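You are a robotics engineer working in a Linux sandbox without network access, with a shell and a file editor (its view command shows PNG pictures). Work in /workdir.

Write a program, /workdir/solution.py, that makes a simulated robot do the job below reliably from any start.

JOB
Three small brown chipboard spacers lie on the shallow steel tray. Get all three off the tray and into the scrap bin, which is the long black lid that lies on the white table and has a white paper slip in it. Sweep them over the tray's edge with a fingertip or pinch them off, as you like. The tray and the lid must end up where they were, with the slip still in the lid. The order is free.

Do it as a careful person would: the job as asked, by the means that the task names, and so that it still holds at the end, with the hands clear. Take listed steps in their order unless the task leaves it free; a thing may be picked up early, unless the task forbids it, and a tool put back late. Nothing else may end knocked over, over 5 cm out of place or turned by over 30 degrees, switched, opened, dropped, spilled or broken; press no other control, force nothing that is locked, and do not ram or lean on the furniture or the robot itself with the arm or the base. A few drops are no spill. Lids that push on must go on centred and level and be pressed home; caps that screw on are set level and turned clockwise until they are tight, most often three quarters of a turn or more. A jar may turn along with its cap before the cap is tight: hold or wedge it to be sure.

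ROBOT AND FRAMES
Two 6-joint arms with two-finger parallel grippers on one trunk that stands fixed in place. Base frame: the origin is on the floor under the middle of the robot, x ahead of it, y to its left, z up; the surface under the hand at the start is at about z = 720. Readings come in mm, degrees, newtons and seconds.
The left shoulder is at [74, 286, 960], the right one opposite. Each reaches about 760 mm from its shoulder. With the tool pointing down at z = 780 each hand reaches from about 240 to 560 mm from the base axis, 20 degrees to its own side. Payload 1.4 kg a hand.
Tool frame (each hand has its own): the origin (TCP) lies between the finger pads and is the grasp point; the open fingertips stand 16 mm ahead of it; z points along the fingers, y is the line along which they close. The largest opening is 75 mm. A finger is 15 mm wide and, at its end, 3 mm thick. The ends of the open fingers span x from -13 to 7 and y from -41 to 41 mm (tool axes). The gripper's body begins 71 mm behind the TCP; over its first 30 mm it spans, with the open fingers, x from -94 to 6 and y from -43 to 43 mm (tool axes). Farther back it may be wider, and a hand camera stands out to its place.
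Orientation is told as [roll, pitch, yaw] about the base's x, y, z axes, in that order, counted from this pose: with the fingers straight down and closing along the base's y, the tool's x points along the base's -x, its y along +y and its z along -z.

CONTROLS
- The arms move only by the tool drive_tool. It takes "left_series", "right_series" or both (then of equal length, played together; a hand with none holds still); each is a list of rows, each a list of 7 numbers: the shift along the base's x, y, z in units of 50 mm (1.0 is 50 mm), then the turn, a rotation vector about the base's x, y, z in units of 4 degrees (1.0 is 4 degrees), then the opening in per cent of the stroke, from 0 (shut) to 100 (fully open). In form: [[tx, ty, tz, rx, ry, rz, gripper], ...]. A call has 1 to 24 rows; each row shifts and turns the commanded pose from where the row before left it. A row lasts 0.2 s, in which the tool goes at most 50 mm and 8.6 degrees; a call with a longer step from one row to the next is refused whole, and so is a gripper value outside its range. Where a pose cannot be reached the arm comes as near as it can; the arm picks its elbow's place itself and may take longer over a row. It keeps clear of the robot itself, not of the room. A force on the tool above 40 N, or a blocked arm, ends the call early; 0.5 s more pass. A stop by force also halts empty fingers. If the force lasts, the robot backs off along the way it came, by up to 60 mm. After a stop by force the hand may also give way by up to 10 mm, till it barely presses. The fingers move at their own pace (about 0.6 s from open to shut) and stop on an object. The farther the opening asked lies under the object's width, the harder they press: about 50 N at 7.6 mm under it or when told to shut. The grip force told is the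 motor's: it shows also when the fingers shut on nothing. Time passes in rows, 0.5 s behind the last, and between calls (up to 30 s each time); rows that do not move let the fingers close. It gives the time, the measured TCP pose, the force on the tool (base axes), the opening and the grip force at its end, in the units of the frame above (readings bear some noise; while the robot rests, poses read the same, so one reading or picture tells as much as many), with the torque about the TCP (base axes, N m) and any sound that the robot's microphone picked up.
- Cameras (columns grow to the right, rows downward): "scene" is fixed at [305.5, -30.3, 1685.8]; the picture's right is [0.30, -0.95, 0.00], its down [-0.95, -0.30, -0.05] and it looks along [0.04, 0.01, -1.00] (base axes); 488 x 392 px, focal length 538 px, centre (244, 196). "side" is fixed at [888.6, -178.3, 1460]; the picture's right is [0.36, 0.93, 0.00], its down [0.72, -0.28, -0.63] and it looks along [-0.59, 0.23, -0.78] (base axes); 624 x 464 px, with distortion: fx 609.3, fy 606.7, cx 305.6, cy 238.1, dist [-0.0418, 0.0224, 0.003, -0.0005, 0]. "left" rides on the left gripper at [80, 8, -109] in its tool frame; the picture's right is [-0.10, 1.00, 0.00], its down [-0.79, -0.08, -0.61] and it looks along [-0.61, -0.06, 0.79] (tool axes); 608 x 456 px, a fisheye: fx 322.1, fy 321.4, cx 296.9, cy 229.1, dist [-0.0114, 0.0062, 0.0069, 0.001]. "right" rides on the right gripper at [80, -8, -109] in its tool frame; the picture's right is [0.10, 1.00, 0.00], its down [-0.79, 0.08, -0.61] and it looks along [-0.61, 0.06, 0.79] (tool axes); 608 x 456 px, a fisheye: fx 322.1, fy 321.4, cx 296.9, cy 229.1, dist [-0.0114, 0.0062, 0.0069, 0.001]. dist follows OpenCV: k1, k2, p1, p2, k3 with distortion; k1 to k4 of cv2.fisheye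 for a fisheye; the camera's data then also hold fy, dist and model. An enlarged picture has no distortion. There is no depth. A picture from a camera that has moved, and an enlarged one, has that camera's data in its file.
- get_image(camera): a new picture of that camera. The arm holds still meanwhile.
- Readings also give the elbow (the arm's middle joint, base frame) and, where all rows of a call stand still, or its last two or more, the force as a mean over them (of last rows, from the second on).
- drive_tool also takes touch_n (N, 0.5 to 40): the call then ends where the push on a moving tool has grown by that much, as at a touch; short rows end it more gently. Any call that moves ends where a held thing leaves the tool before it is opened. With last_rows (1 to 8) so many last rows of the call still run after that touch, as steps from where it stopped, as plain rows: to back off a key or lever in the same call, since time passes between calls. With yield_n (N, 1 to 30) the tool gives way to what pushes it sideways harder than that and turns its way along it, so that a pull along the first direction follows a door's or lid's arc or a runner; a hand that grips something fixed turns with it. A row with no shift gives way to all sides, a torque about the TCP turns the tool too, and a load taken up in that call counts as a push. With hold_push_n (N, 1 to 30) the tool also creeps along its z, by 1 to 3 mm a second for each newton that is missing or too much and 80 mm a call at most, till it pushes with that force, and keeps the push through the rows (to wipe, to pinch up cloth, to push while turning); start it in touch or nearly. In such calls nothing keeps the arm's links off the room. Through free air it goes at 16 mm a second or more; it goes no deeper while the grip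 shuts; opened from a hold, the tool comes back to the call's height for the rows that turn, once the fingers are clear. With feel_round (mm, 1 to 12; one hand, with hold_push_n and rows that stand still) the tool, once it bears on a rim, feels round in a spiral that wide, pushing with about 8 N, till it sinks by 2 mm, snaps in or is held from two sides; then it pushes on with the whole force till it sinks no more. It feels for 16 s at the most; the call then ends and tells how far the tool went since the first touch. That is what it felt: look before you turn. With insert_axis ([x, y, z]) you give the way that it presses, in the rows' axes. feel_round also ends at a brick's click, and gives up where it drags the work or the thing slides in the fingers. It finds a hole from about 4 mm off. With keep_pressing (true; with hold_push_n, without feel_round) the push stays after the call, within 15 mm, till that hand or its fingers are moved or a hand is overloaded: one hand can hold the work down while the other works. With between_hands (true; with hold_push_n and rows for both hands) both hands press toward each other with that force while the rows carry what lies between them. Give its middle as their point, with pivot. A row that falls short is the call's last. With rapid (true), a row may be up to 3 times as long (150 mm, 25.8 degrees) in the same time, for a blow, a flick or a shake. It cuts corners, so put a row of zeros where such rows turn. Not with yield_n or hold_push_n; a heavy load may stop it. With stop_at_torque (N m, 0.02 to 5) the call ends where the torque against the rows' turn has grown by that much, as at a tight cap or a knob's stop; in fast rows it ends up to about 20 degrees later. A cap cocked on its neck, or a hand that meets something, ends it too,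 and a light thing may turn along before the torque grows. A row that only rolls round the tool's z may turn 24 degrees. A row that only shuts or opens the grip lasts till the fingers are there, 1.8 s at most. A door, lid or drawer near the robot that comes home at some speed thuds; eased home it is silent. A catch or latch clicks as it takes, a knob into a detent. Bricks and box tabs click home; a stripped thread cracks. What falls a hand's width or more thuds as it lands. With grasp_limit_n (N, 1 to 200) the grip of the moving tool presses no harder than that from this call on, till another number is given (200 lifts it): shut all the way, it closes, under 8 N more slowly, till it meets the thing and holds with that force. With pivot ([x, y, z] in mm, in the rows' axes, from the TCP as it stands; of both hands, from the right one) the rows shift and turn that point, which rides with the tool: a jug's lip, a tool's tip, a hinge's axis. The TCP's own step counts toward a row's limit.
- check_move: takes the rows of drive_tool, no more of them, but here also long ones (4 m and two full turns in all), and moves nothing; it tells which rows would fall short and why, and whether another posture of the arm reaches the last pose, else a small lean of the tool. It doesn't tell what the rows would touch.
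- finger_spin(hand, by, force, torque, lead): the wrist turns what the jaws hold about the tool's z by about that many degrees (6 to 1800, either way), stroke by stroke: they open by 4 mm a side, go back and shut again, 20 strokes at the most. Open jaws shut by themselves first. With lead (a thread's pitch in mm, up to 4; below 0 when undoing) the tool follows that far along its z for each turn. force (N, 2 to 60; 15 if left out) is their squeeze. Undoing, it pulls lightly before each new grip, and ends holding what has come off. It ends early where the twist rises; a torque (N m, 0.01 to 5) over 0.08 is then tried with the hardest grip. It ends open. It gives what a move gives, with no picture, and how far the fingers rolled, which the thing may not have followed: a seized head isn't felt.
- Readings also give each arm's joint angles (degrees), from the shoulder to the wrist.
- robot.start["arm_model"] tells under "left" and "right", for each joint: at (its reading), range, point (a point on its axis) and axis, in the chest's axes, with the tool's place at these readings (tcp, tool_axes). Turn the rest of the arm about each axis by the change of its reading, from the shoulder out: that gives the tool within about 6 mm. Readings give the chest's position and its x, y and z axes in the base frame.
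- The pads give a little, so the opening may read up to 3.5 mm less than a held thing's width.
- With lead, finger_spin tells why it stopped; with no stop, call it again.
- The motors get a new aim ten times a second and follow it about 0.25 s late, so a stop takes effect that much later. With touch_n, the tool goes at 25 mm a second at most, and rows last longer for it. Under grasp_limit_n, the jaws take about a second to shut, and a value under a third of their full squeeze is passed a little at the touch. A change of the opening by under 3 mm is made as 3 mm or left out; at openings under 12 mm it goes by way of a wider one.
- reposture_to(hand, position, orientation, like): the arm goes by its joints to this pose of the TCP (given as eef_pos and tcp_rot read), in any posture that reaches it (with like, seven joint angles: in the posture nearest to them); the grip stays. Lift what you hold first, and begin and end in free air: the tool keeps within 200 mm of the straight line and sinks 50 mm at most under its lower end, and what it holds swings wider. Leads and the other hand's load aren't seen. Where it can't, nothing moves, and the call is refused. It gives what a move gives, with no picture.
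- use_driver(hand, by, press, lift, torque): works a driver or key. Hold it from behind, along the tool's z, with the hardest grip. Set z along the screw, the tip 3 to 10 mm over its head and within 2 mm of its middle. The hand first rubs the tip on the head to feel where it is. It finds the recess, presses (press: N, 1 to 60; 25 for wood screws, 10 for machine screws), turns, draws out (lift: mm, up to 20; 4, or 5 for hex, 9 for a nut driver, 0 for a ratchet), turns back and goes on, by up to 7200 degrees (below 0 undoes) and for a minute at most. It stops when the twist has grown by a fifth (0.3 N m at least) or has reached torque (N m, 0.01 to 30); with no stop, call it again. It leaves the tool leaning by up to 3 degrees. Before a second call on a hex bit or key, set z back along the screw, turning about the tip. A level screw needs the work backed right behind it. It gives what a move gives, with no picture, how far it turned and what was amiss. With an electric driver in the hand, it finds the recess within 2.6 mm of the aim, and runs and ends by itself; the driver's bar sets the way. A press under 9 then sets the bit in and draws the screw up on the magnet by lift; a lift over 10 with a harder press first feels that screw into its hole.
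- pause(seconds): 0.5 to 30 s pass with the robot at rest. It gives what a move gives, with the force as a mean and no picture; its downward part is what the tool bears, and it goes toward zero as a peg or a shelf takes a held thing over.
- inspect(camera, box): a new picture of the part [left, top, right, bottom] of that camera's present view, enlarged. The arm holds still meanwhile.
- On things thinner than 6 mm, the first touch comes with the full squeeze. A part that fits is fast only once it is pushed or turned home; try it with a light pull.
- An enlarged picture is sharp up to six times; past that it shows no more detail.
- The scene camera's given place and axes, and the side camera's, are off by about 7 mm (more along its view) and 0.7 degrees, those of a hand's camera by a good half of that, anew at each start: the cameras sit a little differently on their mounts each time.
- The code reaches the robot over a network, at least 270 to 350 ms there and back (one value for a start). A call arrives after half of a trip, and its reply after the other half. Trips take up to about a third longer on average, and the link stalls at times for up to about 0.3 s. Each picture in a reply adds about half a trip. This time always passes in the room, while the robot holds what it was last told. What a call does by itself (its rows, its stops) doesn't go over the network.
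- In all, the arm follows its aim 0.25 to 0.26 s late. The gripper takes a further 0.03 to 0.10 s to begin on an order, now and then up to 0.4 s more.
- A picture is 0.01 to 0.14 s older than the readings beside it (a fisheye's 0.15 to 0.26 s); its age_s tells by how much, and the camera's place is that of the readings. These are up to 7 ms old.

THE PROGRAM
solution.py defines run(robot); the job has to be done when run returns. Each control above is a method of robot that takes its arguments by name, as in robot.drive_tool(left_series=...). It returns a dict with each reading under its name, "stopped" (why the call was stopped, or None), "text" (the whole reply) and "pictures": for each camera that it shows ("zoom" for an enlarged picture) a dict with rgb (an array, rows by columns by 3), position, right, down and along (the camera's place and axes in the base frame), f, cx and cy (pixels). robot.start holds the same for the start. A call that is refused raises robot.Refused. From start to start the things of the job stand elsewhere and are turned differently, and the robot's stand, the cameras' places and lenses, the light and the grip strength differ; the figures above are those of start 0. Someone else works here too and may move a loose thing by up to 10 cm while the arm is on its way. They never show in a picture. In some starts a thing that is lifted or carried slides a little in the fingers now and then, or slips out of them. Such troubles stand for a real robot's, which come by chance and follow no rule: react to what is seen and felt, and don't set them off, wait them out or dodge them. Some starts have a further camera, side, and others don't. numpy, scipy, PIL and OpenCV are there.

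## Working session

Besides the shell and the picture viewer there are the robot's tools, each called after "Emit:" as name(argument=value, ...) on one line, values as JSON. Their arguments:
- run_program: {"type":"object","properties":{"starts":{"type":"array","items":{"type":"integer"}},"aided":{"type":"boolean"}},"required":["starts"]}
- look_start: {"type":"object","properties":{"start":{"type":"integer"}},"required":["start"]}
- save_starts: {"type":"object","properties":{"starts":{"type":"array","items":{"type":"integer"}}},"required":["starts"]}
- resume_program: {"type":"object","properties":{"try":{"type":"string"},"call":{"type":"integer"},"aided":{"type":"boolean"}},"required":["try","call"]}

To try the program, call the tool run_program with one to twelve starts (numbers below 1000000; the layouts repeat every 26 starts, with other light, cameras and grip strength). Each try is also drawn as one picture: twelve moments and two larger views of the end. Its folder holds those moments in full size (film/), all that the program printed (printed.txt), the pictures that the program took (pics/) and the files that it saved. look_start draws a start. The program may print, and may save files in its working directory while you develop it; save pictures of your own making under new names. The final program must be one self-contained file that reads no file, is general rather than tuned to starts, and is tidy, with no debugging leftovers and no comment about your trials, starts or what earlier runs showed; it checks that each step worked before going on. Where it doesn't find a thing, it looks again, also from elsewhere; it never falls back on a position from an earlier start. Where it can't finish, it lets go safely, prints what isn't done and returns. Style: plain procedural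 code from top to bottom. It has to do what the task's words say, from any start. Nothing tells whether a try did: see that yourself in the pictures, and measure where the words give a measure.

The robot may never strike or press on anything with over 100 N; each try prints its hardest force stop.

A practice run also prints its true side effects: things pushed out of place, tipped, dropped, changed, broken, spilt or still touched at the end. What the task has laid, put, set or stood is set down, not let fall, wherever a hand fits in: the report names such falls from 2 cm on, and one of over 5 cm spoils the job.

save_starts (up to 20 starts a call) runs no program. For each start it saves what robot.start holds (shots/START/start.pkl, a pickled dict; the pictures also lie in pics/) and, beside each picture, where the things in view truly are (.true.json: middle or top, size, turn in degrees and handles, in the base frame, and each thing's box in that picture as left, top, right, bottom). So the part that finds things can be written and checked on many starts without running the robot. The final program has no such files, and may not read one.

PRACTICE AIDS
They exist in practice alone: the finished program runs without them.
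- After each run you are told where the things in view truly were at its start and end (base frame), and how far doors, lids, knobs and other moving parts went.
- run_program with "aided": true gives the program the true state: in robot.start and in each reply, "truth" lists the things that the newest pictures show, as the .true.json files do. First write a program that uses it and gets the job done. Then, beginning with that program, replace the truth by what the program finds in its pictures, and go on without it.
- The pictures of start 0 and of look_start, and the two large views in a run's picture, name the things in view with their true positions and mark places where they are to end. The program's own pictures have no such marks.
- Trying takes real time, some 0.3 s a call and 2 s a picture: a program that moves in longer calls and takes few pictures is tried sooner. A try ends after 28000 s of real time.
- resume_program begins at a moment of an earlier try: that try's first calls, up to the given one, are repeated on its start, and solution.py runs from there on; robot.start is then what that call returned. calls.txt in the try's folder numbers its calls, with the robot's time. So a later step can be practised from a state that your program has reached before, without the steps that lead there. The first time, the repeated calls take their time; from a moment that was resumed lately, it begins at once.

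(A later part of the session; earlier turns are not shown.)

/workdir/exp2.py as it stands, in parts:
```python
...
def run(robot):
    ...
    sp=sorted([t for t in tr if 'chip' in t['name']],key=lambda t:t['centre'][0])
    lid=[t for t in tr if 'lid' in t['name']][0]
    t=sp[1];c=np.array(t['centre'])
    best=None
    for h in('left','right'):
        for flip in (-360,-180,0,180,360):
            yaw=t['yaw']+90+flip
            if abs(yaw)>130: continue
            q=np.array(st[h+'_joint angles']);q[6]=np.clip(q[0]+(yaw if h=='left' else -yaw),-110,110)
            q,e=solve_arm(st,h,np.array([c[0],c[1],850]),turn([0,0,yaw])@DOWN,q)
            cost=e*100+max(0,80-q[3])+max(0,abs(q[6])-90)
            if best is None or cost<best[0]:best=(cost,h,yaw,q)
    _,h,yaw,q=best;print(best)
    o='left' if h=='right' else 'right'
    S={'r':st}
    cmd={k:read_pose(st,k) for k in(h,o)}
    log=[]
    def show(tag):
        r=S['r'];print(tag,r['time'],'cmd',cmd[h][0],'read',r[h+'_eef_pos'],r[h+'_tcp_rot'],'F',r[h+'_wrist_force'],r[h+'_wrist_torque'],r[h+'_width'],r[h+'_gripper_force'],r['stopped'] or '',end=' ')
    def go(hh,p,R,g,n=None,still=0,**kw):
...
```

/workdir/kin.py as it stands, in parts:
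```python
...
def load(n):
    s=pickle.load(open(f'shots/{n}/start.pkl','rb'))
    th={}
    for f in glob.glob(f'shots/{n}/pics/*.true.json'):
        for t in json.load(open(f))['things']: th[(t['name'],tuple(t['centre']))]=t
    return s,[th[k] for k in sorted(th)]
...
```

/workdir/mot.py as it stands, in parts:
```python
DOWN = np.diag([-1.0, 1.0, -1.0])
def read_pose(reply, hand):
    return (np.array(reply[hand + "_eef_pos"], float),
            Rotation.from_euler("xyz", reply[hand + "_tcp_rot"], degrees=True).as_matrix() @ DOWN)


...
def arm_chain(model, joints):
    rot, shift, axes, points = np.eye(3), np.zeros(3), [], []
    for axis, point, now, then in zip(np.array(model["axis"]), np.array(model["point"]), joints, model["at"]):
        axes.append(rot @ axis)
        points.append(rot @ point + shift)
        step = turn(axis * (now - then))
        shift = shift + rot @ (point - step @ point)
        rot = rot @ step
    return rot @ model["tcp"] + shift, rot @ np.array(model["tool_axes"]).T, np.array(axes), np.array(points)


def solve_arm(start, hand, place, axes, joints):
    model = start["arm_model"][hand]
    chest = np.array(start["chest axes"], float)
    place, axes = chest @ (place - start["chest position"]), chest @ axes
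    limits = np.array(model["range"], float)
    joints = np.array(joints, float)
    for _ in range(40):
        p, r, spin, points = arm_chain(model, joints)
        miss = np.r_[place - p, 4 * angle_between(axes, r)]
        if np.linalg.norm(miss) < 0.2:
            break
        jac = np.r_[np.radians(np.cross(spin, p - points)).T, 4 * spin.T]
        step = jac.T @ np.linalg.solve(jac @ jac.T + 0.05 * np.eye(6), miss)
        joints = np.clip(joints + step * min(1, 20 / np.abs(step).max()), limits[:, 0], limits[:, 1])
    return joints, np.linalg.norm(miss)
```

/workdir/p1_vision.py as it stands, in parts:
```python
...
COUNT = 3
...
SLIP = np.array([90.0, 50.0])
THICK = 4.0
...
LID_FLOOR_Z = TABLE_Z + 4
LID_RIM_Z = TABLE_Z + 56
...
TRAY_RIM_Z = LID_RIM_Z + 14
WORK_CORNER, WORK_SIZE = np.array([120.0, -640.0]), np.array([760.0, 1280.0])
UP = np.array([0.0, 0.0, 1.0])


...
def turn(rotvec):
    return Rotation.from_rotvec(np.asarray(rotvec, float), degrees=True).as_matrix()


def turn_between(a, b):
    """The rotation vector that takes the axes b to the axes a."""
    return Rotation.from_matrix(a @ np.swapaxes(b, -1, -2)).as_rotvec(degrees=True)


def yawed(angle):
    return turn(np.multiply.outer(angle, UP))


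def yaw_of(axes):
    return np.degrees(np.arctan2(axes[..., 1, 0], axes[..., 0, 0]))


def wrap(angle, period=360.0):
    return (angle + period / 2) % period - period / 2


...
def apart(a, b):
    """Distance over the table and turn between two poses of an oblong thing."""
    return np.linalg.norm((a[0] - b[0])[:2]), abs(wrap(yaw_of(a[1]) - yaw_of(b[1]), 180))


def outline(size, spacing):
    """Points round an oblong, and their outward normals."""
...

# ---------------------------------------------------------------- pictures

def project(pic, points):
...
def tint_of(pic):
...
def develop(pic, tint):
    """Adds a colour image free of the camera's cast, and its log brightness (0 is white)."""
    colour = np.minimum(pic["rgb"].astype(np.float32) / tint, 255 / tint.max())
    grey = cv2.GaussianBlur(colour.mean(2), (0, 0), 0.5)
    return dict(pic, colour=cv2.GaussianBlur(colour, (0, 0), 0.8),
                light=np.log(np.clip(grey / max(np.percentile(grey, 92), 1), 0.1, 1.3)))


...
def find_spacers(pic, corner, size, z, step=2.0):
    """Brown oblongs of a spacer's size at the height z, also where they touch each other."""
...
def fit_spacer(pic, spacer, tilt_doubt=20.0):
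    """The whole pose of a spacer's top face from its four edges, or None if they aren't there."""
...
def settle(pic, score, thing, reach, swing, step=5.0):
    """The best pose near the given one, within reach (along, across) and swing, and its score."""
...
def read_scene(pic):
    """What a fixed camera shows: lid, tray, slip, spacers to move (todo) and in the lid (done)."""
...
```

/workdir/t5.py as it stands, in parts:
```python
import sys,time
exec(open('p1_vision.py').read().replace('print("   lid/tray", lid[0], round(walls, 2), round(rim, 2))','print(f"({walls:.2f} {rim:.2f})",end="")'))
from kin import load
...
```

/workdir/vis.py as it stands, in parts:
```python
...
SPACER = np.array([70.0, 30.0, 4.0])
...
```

```bash
cd /workdir; cat > p2_motion.py <<'E'


# ---------------------------------------------------------------- the arms

def read_pose(reply, hand):
    return (np.array(reply[hand + "_eef_pos"], float),
            Rotation.from_euler("xyz", reply[hand + "_tcp_rot"], degrees=True).as_matrix() @ DOWN)


def make_rig(robot):
    """All that is known about the robot: its aims, and what the cameras have taught about its hands."""
    start = robot.start
    rig = {"robot": robot, "reply": start, "tint": {name: tint_of(pic) for name, pic in start["pictures"].items()}}
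    for hand in HANDS:
        rig[hand] = {"aim": read_pose(start, hand), "opening": STROKE, "tip": TIP.copy(),
                     "tilt": np.eye(3), "rise": 0.0, "levelled": False}
    return rig


def true_pose(rig, hand):
    place, axes = read_pose(rig["reply"], hand)
    return place + rig[hand]["rise"] * UP, rig[hand]["tilt"] @ axes


def tip_of(rig, hand):
    place, axes = true_pose(rig, hand)
    return place + axes @ rig[hand]["tip"]


def pose_for(rig, hand, tip, frame):
    """The readings at which the fingertips truly stand at tip, square on the given frame."""
    arm, axes = rig[hand], frame @ DOWN
    return tip - axes @ arm["tip"] - arm["rise"] * UP, arm["tilt"].T @ axes


def drive(rig, hand, poses, opening=None, pace=25.0, **options):
    """Moves the aim straight through the poses, by pace a row. False if the robot stopped early."""
    arm = rig[hand]
    arm["opening"] = arm["opening"] if opening is None else opening
    rows = []
    for place, axes in poses:
        shift, spin = place - arm["aim"][0], turn_between(axes, arm["aim"][1])
        count = int(max(np.linalg.norm(shift) / pace, np.linalg.norm(spin) / 7)) + 1
        rows += [[*(shift / 50 / count), *(spin / 4 / count), 100 * arm["opening"] / STROKE]] * count
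        arm["aim"] = place, axes
    for first in range(0, len(rows), 24):
        series = np.array(rows[first:first + 24]).tolist()
        rig["reply"] = rig["robot"].drive_tool(**{hand + "_series": series}, **options)
        r = rig["reply"]  #DBG
        print("     ", r["time"], hand, "aim", arm["aim"][0], "read", r[hand + "_eef_pos"], r[hand + "_tcp_rot"], "tip", tip_of(rig, hand), "F", r[hand + "_wrist_force"], "w", r[hand + "_width"], "q4", r[hand + "_joint angles"][3], r["stopped"] or "", [l for l in r["text"].split("\n") if not l.startswith(("left", "right", "chest", "time", "stopped"))] or "")  #DBG
        if rig["reply"]["stopped"]:
            arm["aim"] = read_pose(rig["reply"], hand)
            return False
    return True


def raised(pose, height):
    return pose[0] + height * UP, pose[1]


def travel(rig, hand, pose, opening=None, pace=30.0):
    """Drives to a pose in free air. True if the hand got there."""
    for _ in range(2):
        drive(rig, hand, [pose], opening, pace)
        place, axes = read_pose(rig["reply"], hand)
        if np.linalg.norm(place - pose[0]) < 22 and np.linalg.norm(turn_between(axes, pose[1])) < 6:
            return True
        rig[hand]["aim"] = place, axes
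    return False


def steer(rig, hand, tip, frame):
    """The aim that brings the fingertips to tip if the hand goes on trailing its aim as it does now."""
    place, axes = read_pose(rig["reply"], hand)
    want, aim = pose_for(rig, hand, tip, frame), rig[hand]["aim"]
    return aim[0] + want[0] - place, want[1] @ axes.T @ aim[1]


def rise_clear(rig, hand, opening=None):
    """Lifts the fingertips straight up till they are above the tray."""
    lacking = CARRY_Z - tip_of(rig, hand)[2]
    if lacking > 0:
        place = read_pose(rig["reply"], hand)[0]
        aim = rig[hand]["aim"]
        return drive(rig, hand, [raised(aim, place[2] + lacking + 10 - aim[0][2])], opening, 12.0)
    return True


def park(rig, hand):
    """Takes the hand out of the work and out of the fixed cameras' view."""
    home = np.array([190.0, 460.0 if hand == "left" else -460.0, 1000.0])
    if np.linalg.norm(rig[hand]["aim"][0] - home) > 1:
        rise_clear(rig, hand)
        travel(rig, hand, (home, DOWN), STROKE, 40.0)


def touch_down(rig, hand, floor):
    """Lowers the fingertips till they rest lightly on something. Gives their height over the floor."""
    arm = rig[hand]
    drive(rig, hand, [raised(arm["aim"], floor - 3 - tip_of(rig, hand)[2])], pace=4.0)
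    for _ in range(5):
        before = tip_of(rig, hand)[2]
        if not drive(rig, hand, [raised(arm["aim"], -4)], pace=2.5) or before - tip_of(rig, hand)[2] < 1:
            break
    return tip_of(rig, hand)[2] - floor


def holds(rig, hand):
    return abs(rig["reply"][hand + "_width"] - SPACER[1] + 1) < 4


def joint_angles(rig, hand, places, axes):
    """Solves the arm's model for many poses at once. Gives the angles and what is missed."""
    start = rig["robot"].start
    model, chest = start["arm_model"][hand], np.array(start["chest axes"], float)
    places, axes = (places - start["chest position"]) @ chest.T, chest @ axes
    limits = np.array(model["range"], float)
    joints = np.tile(np.array(model["at"], float), (len(places), 1))
    joints[:, 6] += yaw_of(axes @ DOWN) * model["axis"][6][2]
    for _ in range(18):
        rot, shift = np.tile(np.eye(3), (len(places), 1, 1)), np.zeros(places.shape)
        spins, points = [], []
        for k, (axis, point) in enumerate(zip(np.array(model["axis"]), np.array(model["point"]))):
            spins.append(rot @ axis)
            points.append(rot @ point + shift)
            rot = rot @ turn(np.outer(joints[:, k] - model["at"][k], axis))
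            shift = points[-1] - rot @ point
        tcp = rot @ model["tcp"] + shift
        miss = np.hstack([places - tcp, 4 * turn_between(axes, rot @ np.array(model["tool_axes"]).T)])
        slopes = np.stack([np.hstack([np.radians(np.cross(s, tcp - p)), 4 * s]) for s, p in zip(spins, points)], 1)
        step = (slopes @ np.linalg.solve(slopes.swapaxes(1, 2) @ slopes + 0.05 * np.eye(6), miss[..., None]))[..., 0]
        joints += step * np.minimum(1, 20 / (np.abs(step).max(1, keepdims=True) + 1e-9))
        joints = np.clip(joints, limits[:, 0], limits[:, 1])
    return joints, np.linalg.norm(miss, axis=1)


def strain(rig, hand, tips, frames):
    """A cost that is 0 where the arm stands at ease, and grows near and beyond its joints' ends."""
    joints, miss = joint_angles(rig, hand, *pose_for(rig, hand, tips, frames))
    limits = np.array(rig["robot"].start["arm_model"][hand]["range"], float)
    room = np.minimum(joints - limits[:, 0], limits[:, 1] - joints)
    wanted = np.array([10, 10, 0, 48, 10, 10, 18])
    tight = np.maximum(wanted - room, 0) / np.maximum(wanted, 1)
    return 40 * (tight**2).sum(1) + 10 * np.maximum(miss - 1, 0) + 100 * (np.abs(yaw_of(frames)) > 170)


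# ---------------------------------------------------------------- choosing where to grip and to lay

def walls_of(thing, size, width, top):
    boxes = []
    for across, sign in itertools.product((0, 1), (-1, 1)):
        box = size.copy()
        box[across] = width
        boxes.append((thing[0] + sign * (size[across] - width) / 2 * thing[1][:, across], thing[1], box, top))
    return boxes


def obstacles(scene, but=None):
    """Upright boxes (centre, axes, size, top) that the hand has to stay clear of."""
    boxes = walls_of(scene["lid"], LID, 4, LID_RIM_Z) + walls_of(scene["tray"], TRAY, 5, TRAY_RIM_Z)
    boxes.append((*scene["tray"], TRAY, LID_RIM_Z))
    others = [s for s in scene["todo"] + scene["done"] if but is None or apart(s, but)[0] > 12]
    return boxes + [(centre, axes, SPACER, centre[2] + 1) for centre, axes in others]


def finger_points(opening):
    """The outer edges of both fingers, from the point between their tips."""
    height = np.r_[0:12:2.0, 12:90:3.0]
    slanted = np.interp(height, (0, 45, 58, 64), (6, 51, 75, 97))
    side = opening / 2 + np.interp(height, (0, 30, 52, 82), (3, 9, 18, 27))
    return np.vstack([np.stack([x, sign * side, height], 1)
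                      for x in (slanted, np.full_like(height, -8)) for sign in (-1, 1)])


def clearance(points, tips, frames, boxes):
    """For each pose, the least sideways gap between the boxes and the points that sink below their tops."""
    world = tips[:, None] + points @ frames.swapaxes(1, 2)
    gaps = np.full(len(tips), np.inf)
    for centre, axes, size, top in boxes:
        local, low = (world - centre) @ axes[:, :2], world[..., 2:] < top
        least, most = np.where(low, local, np.inf).min(1), np.where(low, local, -np.inf).max(1)
        gaps = np.minimum(gaps, np.maximum(least - size / 2, -size / 2 - most).max(1))
    return gaps


def leaned(frames, lean):
    return frames @ turn(np.multiply.outer(lean, [0.0, 1.0, 0.0]))


def plan_lay(rig, hand, scene, frame, held):
    """The best (cost, tip, frame) to lay down a spacer that is held, at the pose held in the fingers' frame."""
    lid = scene["lid"]
    grid = np.array(list(itertools.product(np.arange(-190.0, 191, 10), np.arange(-44.0, 45, 11), np.arange(-60.0, 61, 15))))
    grid[:, 2] += wrap(yaw_of(lid[1]) - yaw_of(frame), 180)
    tips = lid[0] + grid[:, :2] @ lid[1][:, :2].T
    tips[:, 2] = LID_FLOOR_Z
    level = turn(np.degrees(np.cross((frame @ held[1])[:, 2], UP))) @ frame
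    frames = yawed(grid[:, 2]) @ level
    spacer = held[0] + outline(SPACER + 8, 4.0)[0] @ held[1].T
    boxes = obstacles(scene)
    walls = clearance(np.vstack([finger_points(RELEASE), spacer]), tips, frames, boxes[:9])
    flat = boxes[9:] + ([(*scene["slip"], SLIP, LID_FLOOR_Z + 5)] if scene["slip"] else [])
    things = clearance(np.vstack([finger_points(RELEASE), spacer]), tips, frames, flat)
    costs = (1.5 * np.maximum(16 - walls, 0) + 10 * np.maximum(6 - walls, 0) + 1.2 * np.clip(3 - things, 0, 15)
             + 0.05 * np.abs(grid[:, 2]) + 0.03 * np.linalg.norm((tips - tip_of(rig, hand))[:, :2], axis=1))
    return costs, tips, frames
E
echo
```

```text
(no output)
```

```bash
cd /workdir; python3 - <<'E'
s=open('p2_motion.py').read()
a=s.index('def leaned')
s=s[:a]+'''def options(*ranges):
    return np.array(list(itertools.product(*ranges)), float).T


def leaned(frames, lean):
    """The frames turned about the line along which the fingers close."""
    return frames @ turn(np.multiply.outer(lean, [0.0, 1.0, 0.0]))


def plan_grip(rig, hand, scene, spacer):
    """The best (cost, shift along the spacer, lean, opening) for a pinch across the spacer."""
    shift, lean = options((0, -7, 7, -14, 14, -21, 21), np.arange(-20, 21, 4))
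    tips, frames = grip_pose(spacer, shift, lean)
    effort = 0.3 * np.abs(shift) + 0.7 * np.abs(lean) + strain(rig, hand, tips, frames)
    effort += 0.3 * strain(rig, hand, above(tips), frames)
    boxes = obstacles(scene, but=spacer)
    plans = []
    for opening in (54.0, 50.0, 46.0, 42.0, 38.0):
        room = np.minimum(clearance(finger_points(opening), tips, frames, boxes), (opening - SPACER[1]) / 2)
        costs = effort + 2 * np.maximum(12 - room, 0) + 6 * np.maximum(5 - room, 0)
        plans.append((costs.min(), shift[costs.argmin()], lean[costs.argmin()], opening))
    return min(plans)


def grip_pose(spacer, shift, lean):
    centre, axes = spacer
    return centre + np.multiply.outer(shift, axes[:, 0]) - THICK * axes[:, 2], leaned(axes, lean)


def above(tips):
    return tips + np.multiply.outer(CARRY_Z - tips[..., 2], UP)


def plan_lay(rig, hand, scene, frame, held):
    """The best (cost, tip, frame) for laying down a spacer; held is its pose in the fingers' frame."""
    lid = scene["lid"]
    along, across, swing, lean = options(np.arange(-180, 181, 12), (-36, -24, -12, 0, 12, 24, 36),
                                         (0, -20, 20, -45, 45), (0, -8, 8, -16, 16))
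    heading = yaw_of(frame) + wrap(yaw_of(lid[1]) - yaw_of(frame), 180) + swing
    frames = leaned(yawed(heading), lean) @ held[1].T
    underside = held[0] + (outline(SPACER, 5.0)[0] - THICK * UP) @ held[1].T
    tips = lid[0] + np.outer(along, lid[1][:, 0]) + np.outer(across, lid[1][:, 1])
    tips[:, 2] = LID_FLOOR_Z - np.minimum((frames[:, 2] @ underside.T).min(1), 0)
    points, boxes = np.vstack([finger_points(RELEASE), underside]), obstacles(scene)
    walls = clearance(points, tips, frames, boxes[:9])
    keep = np.argsort(-walls)[:max((walls > 5).sum(), 50)]
    tips, frames, walls, across, swing, lean = (a[keep] for a in (tips, frames, walls, across, swing, lean))
    flat = [(centre, axes, SPACER, LID_FLOOR_Z + 25) for centre, axes in scene["done"]]
    flat += [(*scene["slip"], SLIP, LID_FLOOR_Z + 25)] if scene["slip"] else []
    beside = clearance(underside * [1, 1.5, 1], tips, frames, flat)
    costs = (np.maximum(20 - walls, 0) + 4 * np.maximum(10 - walls, 0) + np.clip(6 - beside, 0, 25)
             + 0.1 * np.abs(np.abs(across) - 24) + 0.15 * np.abs(swing) + 0.7 * np.abs(lean)
             + 0.03 * np.linalg.norm((tips - scene["tray"][0])[:, :2], axis=1)
             + strain(rig, hand, tips, frames) + 0.3 * strain(rig, hand, above(tips), frames))
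    return costs.min(), tips[costs.argmin()], frames[costs.argmin()]


def choose(rig, scene):
    """The hand and the spacer, its x pointing as the hand's will, that are the easiest to do next."""
    grips = []
    for hand, (centre, axes), flip in itertools.product(HANDS, scene["todo"], (0.0, 180.0)):
        spacer = centre, axes @ yawed(flip)
        grips.append((plan_grip(rig, hand, scene, spacer)[0] + 4 * (not rig[hand]["levelled"]), hand, spacer))
    best = np.inf, None, None
    for cost, hand, spacer in sorted(grips, key=lambda grip: grip[0])[:4]:
        if cost < best[0]:
            lay_cost = plan_lay(rig, hand, scene, spacer[1], (THICK * UP, np.eye(3)))[0]
            print("   option", hand, spacer[0], round(yaw_of(spacer[1])), round(cost, 1), round(lay_cost, 1))  #DBG
            best = min(best, (cost + lay_cost, hand, spacer), key=lambda choice: choice[0])
    return best[1:]
'''
s=s.replace("**options):","**extras):").replace("series}, **options)","series}, **extras)")
open('p2_motion.py','w').write(s)
s=open('p1_vision.py').read()
s=s.replace('''UP = np.array([0.0, 0.0, 1.0])
''','''
HANDS = ("left", "right")
UP = np.array([0.0, 0.0, 1.0])
DOWN = np.diag([-1.0, 1.0, -1.0])       # the tool's axes when it stands square on a frame
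TIP = np.array([0.0, 0.0, 16.0])        # between the fingertips, in the tool's axes
STROKE = 75.0
RELEASE = 39.0                          # opening that lets a spacer go
SQUEEZE_N = 16.0
CARRY_Z = TRAY_RIM_Z + 32               # the fingertips' height over the work
CHECK_HEIGHT = 17.0                     # their height for the last look before a pinch
ROUNDS = 12
''')
open('p1_vision.py','w').write(s)
E
cat > p3_job.py <<'E'


# ---------------------------------------------------------------- looking

def take(rig, camera):
    return develop(rig["robot"].get_image(camera=camera)["pictures"][camera], rig["tint"][camera])


def levelled(rig, hand, pic):
    """A hand camera's picture, with the camera's pose corrected for the arm's known error."""
    place, arm = read_pose(rig["reply"], hand)[0], rig[hand]
    return dict(pic, position=place + arm["rise"] * UP + arm["tilt"] @ (pic["position"] - place),
                **{name: arm["tilt"] @ pic[name] for name in ("right", "down", "along")})


def measure(rig, hand, spacer):
    """The spacer's pose from an enlarged picture of the hand's camera, or None if it isn't there."""
    start = rig["robot"].start
    lens = start["pictures"][hand]
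    (place, axes), (start_place, start_axes) = true_pose(rig, hand), read_pose(start, hand)
    around = spacer[0] + outline(SPACER + 24, 5.0)[0] @ spacer[1].T
    uv = project(lens, start_place + (around - place) @ axes @ start_axes.T)
    box = np.clip([uv.min(0), uv.max(0)], 0, np.array(lens["rgb"].shape[1::-1]) - 1).astype(int)
    if (box[1] - box[0]).min() < 20:
        return None
    pic = rig["robot"].inspect(camera=hand, box=box.ravel().tolist())["pictures"]["zoom"]
    return fit_spacer(levelled(rig, hand, develop(pic, rig["tint"][hand])), spacer)


def learn_level(rig, hand, spacer, top):
    """Takes a spacer that lies flat as a spirit level and a height gauge. Gives its corrected pose."""
    arm, place = rig[hand], true_pose(rig, hand)[0]
    slope = np.degrees(np.cross(spacer[1][:, 2], UP))
    if np.linalg.norm(slope) > (4 if arm["levelled"] else 9):
        return spacer
    fix = turn(slope)
    centre = place + fix @ (spacer[0] - place)
    arm.update(tilt=fix @ arm["tilt"], rise=arm["rise"] + top - centre[2], levelled=True)
    return np.array([*centre[:2], top]), fix @ spacer[1]


def carried(thing, old, new):
    """Where a thing goes when it rides along from the pose old to the pose new."""
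    rot = new[1] @ old[1].T
    return new[0] + rot @ (thing[0] - old[0]), rot @ thing[1]


def moved(scene, old, new):
    """The scene after riding along from the pose old to the pose new."""
    return {name: [carried(s, old, new) for s in thing] if isinstance(thing, list) else thing and carried(thing, old, new)
            for name, thing in scene.items()}


def seen_from_hand(pic, scene):
    """The scene fitted anew to a hand camera's picture, or None if tray and lid aren't about there."""
    tray, rim = settle(pic, tray_score, scene["tray"], (25, 25), 7.5)
    print("   hand: tray", np.round(apart(tray, scene["tray"]), 1), round(rim, 2))  #DBG
    scene = moved(scene, scene["tray"], tray)
    lid, walls = settle(pic, partial(lid_score, tray=tray), scene["lid"], (0, 15), 2.5)
    print("   hand: lid", np.round(apart(lid, scene["lid"]), 1), round(walls, 2))  #DBG
    return scene


def survey(rig):
    """Parks the hands and reads the scene from the fixed cameras."""
    for hand in HANDS:
        park(rig, hand)
    best = None
    for camera in [name for name in ("scene", "side") if name in rig["tint"]]:
        scene = read_scene(take(rig, camera))
        if scene and (best is None or count_of(scene) > count_of(best)):
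            best = scene
        if best and count_of(best) >= COUNT:
            break
    return best


def count_of(scene):
    return len(scene["todo"]) + len(scene["done"])


# ---------------------------------------------------------------- the job

def sight(rig, hand, scene, spacer):
    """Goes over the spacer. Gives the scene and the spacer as this hand sees them, or None."""
    _, shift, lean, opening = plan_grip(rig, hand, scene, spacer)
    tip, frame = grip_pose(spacer, shift, lean)
    if not travel(rig, hand, pose_for(rig, hand, above(tip), frame), opening):
        return None
    pic = take(rig, hand)
    view = levelled(rig, hand, pic)
    near = find_spacers(view, spacer[0][:2] - 110, (220, 220), spacer[0][2])
    near = [s for s in near if apart(s, spacer)[0] < 40 and apart(s, spacer)[1] < 20]
    if not near:
        return None
    centre, axes = min(near, key=lambda s: apart(s, spacer)[0])
    found = fit_spacer(view, (centre, yawed(yaw_of(spacer[1]) + wrap(yaw_of(axes) - yaw_of(spacer[1]), 180))), 8.0)
    found = found and measure(rig, hand, found)
    if found is None:
        return None
    found = learn_level(rig, hand, found, spacer[0][2])
    print("   sighted", found[0], "off", found[0] - spacer[0], "tilt", turn_between(rig[hand]["tilt"], np.eye(3)), "rise", round(rig[hand]["rise"], 1))  #DBG
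    scene = moved(scene, (spacer[0], np.eye(3)), (np.array([*found[0][:2], spacer[0][2]]), np.eye(3)))
    scene = seen_from_hand(levelled(rig, hand, pic), scene)
    return scene and (scene, found)


def pinch(rig, hand, scene, spacer):
    """Lines the fingers up with the spacer, lowers them round it and shuts them. Gives its pose, or None."""
    _, shift, lean, opening = plan_grip(rig, hand, scene, spacer)
    print("   grip plan", round(_, 1), shift, lean, opening)  #DBG
    for _ in range(4):
        tip, frame = grip_pose(spacer, shift, lean)
        aim = steer(rig, hand, tip + CHECK_HEIGHT * UP, frame)
        drive(rig, hand, [raised(aim, 18), aim], opening, 7.0)
        spacer = measure(rig, hand, spacer)
        if spacer is None:
            return None
        tip, frame = grip_pose(spacer, shift, lean)
        off = (tip_of(rig, hand) - tip) @ spacer[1]
        twist = turn_between(true_pose(rig, hand)[1], frame @ DOWN) @ spacer[1]
        print("   off", off, "twist", twist)  #DBG
        if abs(off[0]) < 6 and abs(off[1]) < (opening - SPACER[1]) / 5 + 0.5 and (np.abs(twist) < (1.2, 3, 3)).all():
            break
    else:
        return None
    height = touch_down(rig, hand, tip[2])
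    print("   touch", round(height, 1))  #DBG
    if height > 7:
        return None
    drive(rig, hand, [raised(rig[hand]["aim"], 3)])
    drive(rig, hand, [rig[hand]["aim"]], 0.0, grasp_limit_n=SQUEEZE_N)
    return spacer if holds(rig, hand) else None


def fingers_frame(rig, hand):
    return tip_of(rig, hand), true_pose(rig, hand)[1] @ DOWN


def lay(rig, hand, scene, spacer):
    """Lifts the pinched spacer, carries it over the lid and sets it down there. True if it did."""
    origin = np.zeros(3), np.eye(3)
    held = carried(spacer, fingers_frame(rig, hand), origin)
    if not rise_clear(rig, hand) or not holds(rig, hand):
        return False
    seen = measure(rig, hand, carried((held[0] * [1, 0, 1], held[1]), origin, fingers_frame(rig, hand)))
    if seen:
        rig[hand]["tip"][1] += carried(seen, fingers_frame(rig, hand), origin)[0][1]
        held = carried(seen, fingers_frame(rig, hand), origin)
    print("   held", seen is not None, held[0], turn_between(held[1], np.eye(3)), "tip", rig[hand]["tip"])  #DBG
    _, tip, frame = plan_lay(rig, hand, scene, fingers_frame(rig, hand)[1], held)
    print("   lay plan", round(_, 1), tip, (tip - scene["lid"][0]) @ scene["lid"][1], turn_between(frame, scene["lid"][1]))  #DBG
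    if not travel(rig, hand, pose_for(rig, hand, above(tip), frame), pace=15.0) or not holds(rig, hand):
        return False
    seen_from_hand(levelled(rig, hand, take(rig, hand)), scene)
    if not drive(rig, hand, [steer(rig, hand, tip + (LID_RIM_Z - LID_FLOOR_Z - 15) * UP, frame)], pace=10.0):
        return False
    if not drive(rig, hand, [steer(rig, hand, tip + 12 * UP, frame)], pace=8.0):
        return False
    height = touch_down(rig, hand, tip[2])
    print("   laid", round(height, 1), tip_of(rig, hand) - tip)  #DBG
    drive(rig, hand, [raised(rig[hand]["aim"], 3)])
    drive(rig, hand, [rig[hand]["aim"]], RELEASE)
    return True


def run(robot):
    np.set_printoptions(precision=1, suppress=True, linewidth=250)  #DBG
    rig = make_rig(robot)
    for _ in range(ROUNDS):
        scene = survey(rig)
        if scene is None or not scene["todo"]:
            break
        print("survey", "lid", scene["lid"][0], "tray", scene["tray"][0], "slip", scene["slip"] is not None, "todo", *[s[0] for s in scene["todo"]], "done", *[s[0] for s in scene["done"]])  #DBG
        hand, spacer = choose(rig, scene)
        view = sight(rig, hand, scene, spacer)
        spacer = view and pinch(rig, hand, *view)
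        if spacer:
            lay(rig, hand, view[0], spacer)
        else:
            print("FAILED", "pinch" if view else "sight")  #DBG
        if rig[hand]["opening"] < RELEASE:
            drive(rig, hand, [rig[hand]["aim"]], RELEASE)
    print("end", scene and (len(scene["todo"]), len(scene["done"])))
E
cat > build.sh <<'E'
#!/bin/bash
cd /workdir
if [ "$1" = final ]; then cat p1_vision.py p2_motion.py p3_job.py | grep -v '#DBG' > solution.py
else cat p1_vision.py p2_motion.py p3_job.py > solution.py; fi
python3 -m py_compile solution.py
E
chmod +x build.sh; ./build.sh
cat > t7.py <<'E'
import sys,time,types
exec(open('solution.py').read())
from kin import load
np.set_printoptions(precision=0,suppress=True,linewidth=200)
_p=print
for n in (map(int,sys.argv[1:]) if sys.argv[1:] else range(26)):
    s,th=load(n)
    rig=make_rig(types.SimpleNamespace(start=s))
    sp=[(np.array(t['centre'])+[0,0,2],yawed(t['yaw']+90)) for t in th if 'chip' in t['name']]
    l=[t for t in th if 'lid' in t['name']][0];sl=[t for t in th if 'slip' in t['name']][0]
    lid=(np.array([*l['centre'][:2],776]),yawed(l['yaw']+90))
    sc=dict(lid=lid,tray=(np.array([*sp[1][0][:2],790]),yawed(l['yaw'])),slip=(np.array(sl['centre']),lid[1]),todo=sp,done=[])
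    out=[];t0=time.time()
    while sc['todo']:
        print=lambda *a:None
        h,x=choose(rig,sc);rig[h]['levelled']=True
        g=plan_grip(rig,h,sc,x)
        t,f=grip_pose(x,g[1],g[2]);held=carried(x,(t,f),(np.zeros(3),np.eye(3)))
        c,t,f=plan_lay(rig,h,sc,f,held)
        d=carried(held,(np.zeros(3),np.eye(3)),(t,f))
        sc['todo']=[y for y in sc['todo'] if apart(y,x)[0]>1];sc['done'].append((d[0],yawed(yaw_of(d[1]))))
        u=(d[0]-sc['tray'][0])@lid[1]
        out.append(f"{h[0]}{yaw_of(x[1]):.0f} g{g[0]:.0f}({g[1]:.0f},{g[2]:.0f},{g[3]:.0f}) l{c:.0f}({abs(u[0]):.0f},{u[1]:.0f},{wrap(yaw_of(d[1])-yaw_of(x[1])):.0f},{np.degrees(np.arccos(min(1,d[1][2,2]))):.0f})")
    _p(n,' | '.join(out),round(time.time()-t0,1))
E
python3 t7.py
```

```text
0 r94 g0(0,0,54) l3(102,-24,0,0) | r94 g8(0,0,46) l11(102,24,0,8) | r-86 g10(0,0,46) l29(174,0,20,0) 14.8
1 l-87 g0(0,0,54) l3(102,-24,0,0) | l-87 g8(0,0,46) l3(102,24,0,0) | l-87 g9(0,0,46) l6(186,24,0,0) 15.6
2 r112 g0(0,0,54) l3(103,23,0,0) | r112 g8(0,0,46) l3(103,-25,0,0) | r112 g11(0,0,46) l6(187,23,0,0) 12.8
3 l-2 g0(0,0,54) l3(103,-22,1,0) | l-2 g10(0,0,46) l3(103,26,1,0) | l-2 g10(0,0,46) l12(187,26,1,8) 14.2
4 l-110 g0(0,0,54) l4(103,24,0,0) | r70 g16(0,-8,46) l4(127,-24,0,0) | r70 g31(-7,-20,42) l8(204,12,0,0) 13.9
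5 l-91 g0(0,0,54) l3(103,25,0,0) | l-91 g9(0,0,46) l4(103,-23,0,0) | l-91 g9(0,0,46) l12(186,25,0,8) 11.4
6 l-116 g0(0,0,54) l3(103,23,0,0) | l-116 g11(0,0,46) l3(103,-25,0,0) | l-116 g17(0,4,46) l7(187,11,0,0) 13.4
7 r78 g0(0,0,54) l3(103,-23,0,0) | r78 g8(0,0,46) l7(103,25,0,0) | l-102 g10(0,0,46) l6(187,25,0,0) 15.4
8 l-82 g0(0,0,54) l3(103,23,0,0) | l-82 g9(0,0,46) l3(103,-25,0,0) | l-82 g9(0,0,46) l6(187,23,0,0) 17.2
9 l26 g0(0,0,54) l3(103,24,0,0) | l26 g8(0,0,46) l3(103,-24,0,0) | l26 g9(0,0,46) l12(187,12,20,0) 19.3
10 r94 g0(0,0,54) l3(103,-23,1,0) | r94 g10(0,0,46) l9(102,25,1,8) | r94 g10(0,0,46) l22(173,13,1,16) 13.4
11 l17 g0(0,0,54) l15(102,-24,0,16) | r17 g9(0,0,46) l15(102,24,0,16) | r17 g11(0,0,46) l38(102,0,0,16) 19.7
12 l25 g0(0,0,54) l3(103,23,0,0) | l25 g8(0,0,46) l3(103,-25,0,0) | l25 g9(0,0,46) l10(187,11,20,0) 19.6
13 l44 g4(0,-4,54) l5(151,23,0,0) | l44 g9(0,0,46) l7(235,23,0,0) | l44 g23(0,-16,46) l5(115,-25,0,0) 10.4
14 l-12 g0(0,0,54) l3(103,-22,0,0) | l-12 g10(0,0,46) l3(103,26,0,0) | l-12 g10(0,0,46) l12(187,26,0,8) 11.8
15 l-4 g0(0,0,54) l3(102,23,0,0) | l-4 g9(0,0,46) l3(102,-25,0,0) | l-4 g10(0,0,46) l6(186,23,0,0) 13.9
16 r41 g0(0,0,54) l3(103,-23,0,0) | r41 g8(0,0,46) l3(103,25,0,0) | l-139 g10(0,0,46) l11(187,1,0,0) 18.7
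17 r94 g0(0,0,54) l3(102,23,0,0) | r94 g9(0,0,46) l3(102,-25,0,0) | r94 g10(0,0,46) l6(186,23,0,0) 17.2
18 r7 g1(0,0,54) l3(102,23,0,0) | r7 g9(0,0,46) l3(102,-25,0,0) | r7 g12(0,0,46) l6(186,23,0,0) 10.6
19 r105 g0(0,0,54) l3(103,23,0,0) | r105 g9(0,0,46) l3(103,-25,0,0) | r105 g10(0,0,46) l6(187,23,0,0) 17.6
20 l-89 g0(0,0,54) l3(103,23,0,0) | l-89 g9(0,0,46) l3(103,-25,0,0) | l-89 g9(0,0,46) l6(187,23,0,0) 17.2
21 l-69 g0(0,0,54) l3(103,24,0,0) | l-69 g10(0,0,46) l3(103,-24,0,0) | l-69 g10(0,0,46) l6(187,24,0,0) 11.9
22 l-21 g0(0,0,54) l3(103,-24,0,0) | l-21 g9(0,0,46) l3(103,24,0,0) | l-21 g10(0,0,46) l7(187,24,0,0) 17.2
23 l12 g0(0,0,54) l3(103,-24,0,0) | l12 g8(0,0,46) l3(103,24,0,0) | l12 g10(0,0,46) l7(187,12,0,0) 15.8
24 l-0 g1(0,0,54) l3(103,-22,0,0) | l-0 g9(0,0,46) l3(103,26,0,0) | l-0 g11(0,0,46) l6(187,26,0,0) 11.3
25 l-64 g0(0,0,54) l3(103,24,0,0) | l-64 g9(0,0,46) l3(103,-24,0,0) | r116 g10(0,0,46) l6(187,24,0,0) 12.4
```

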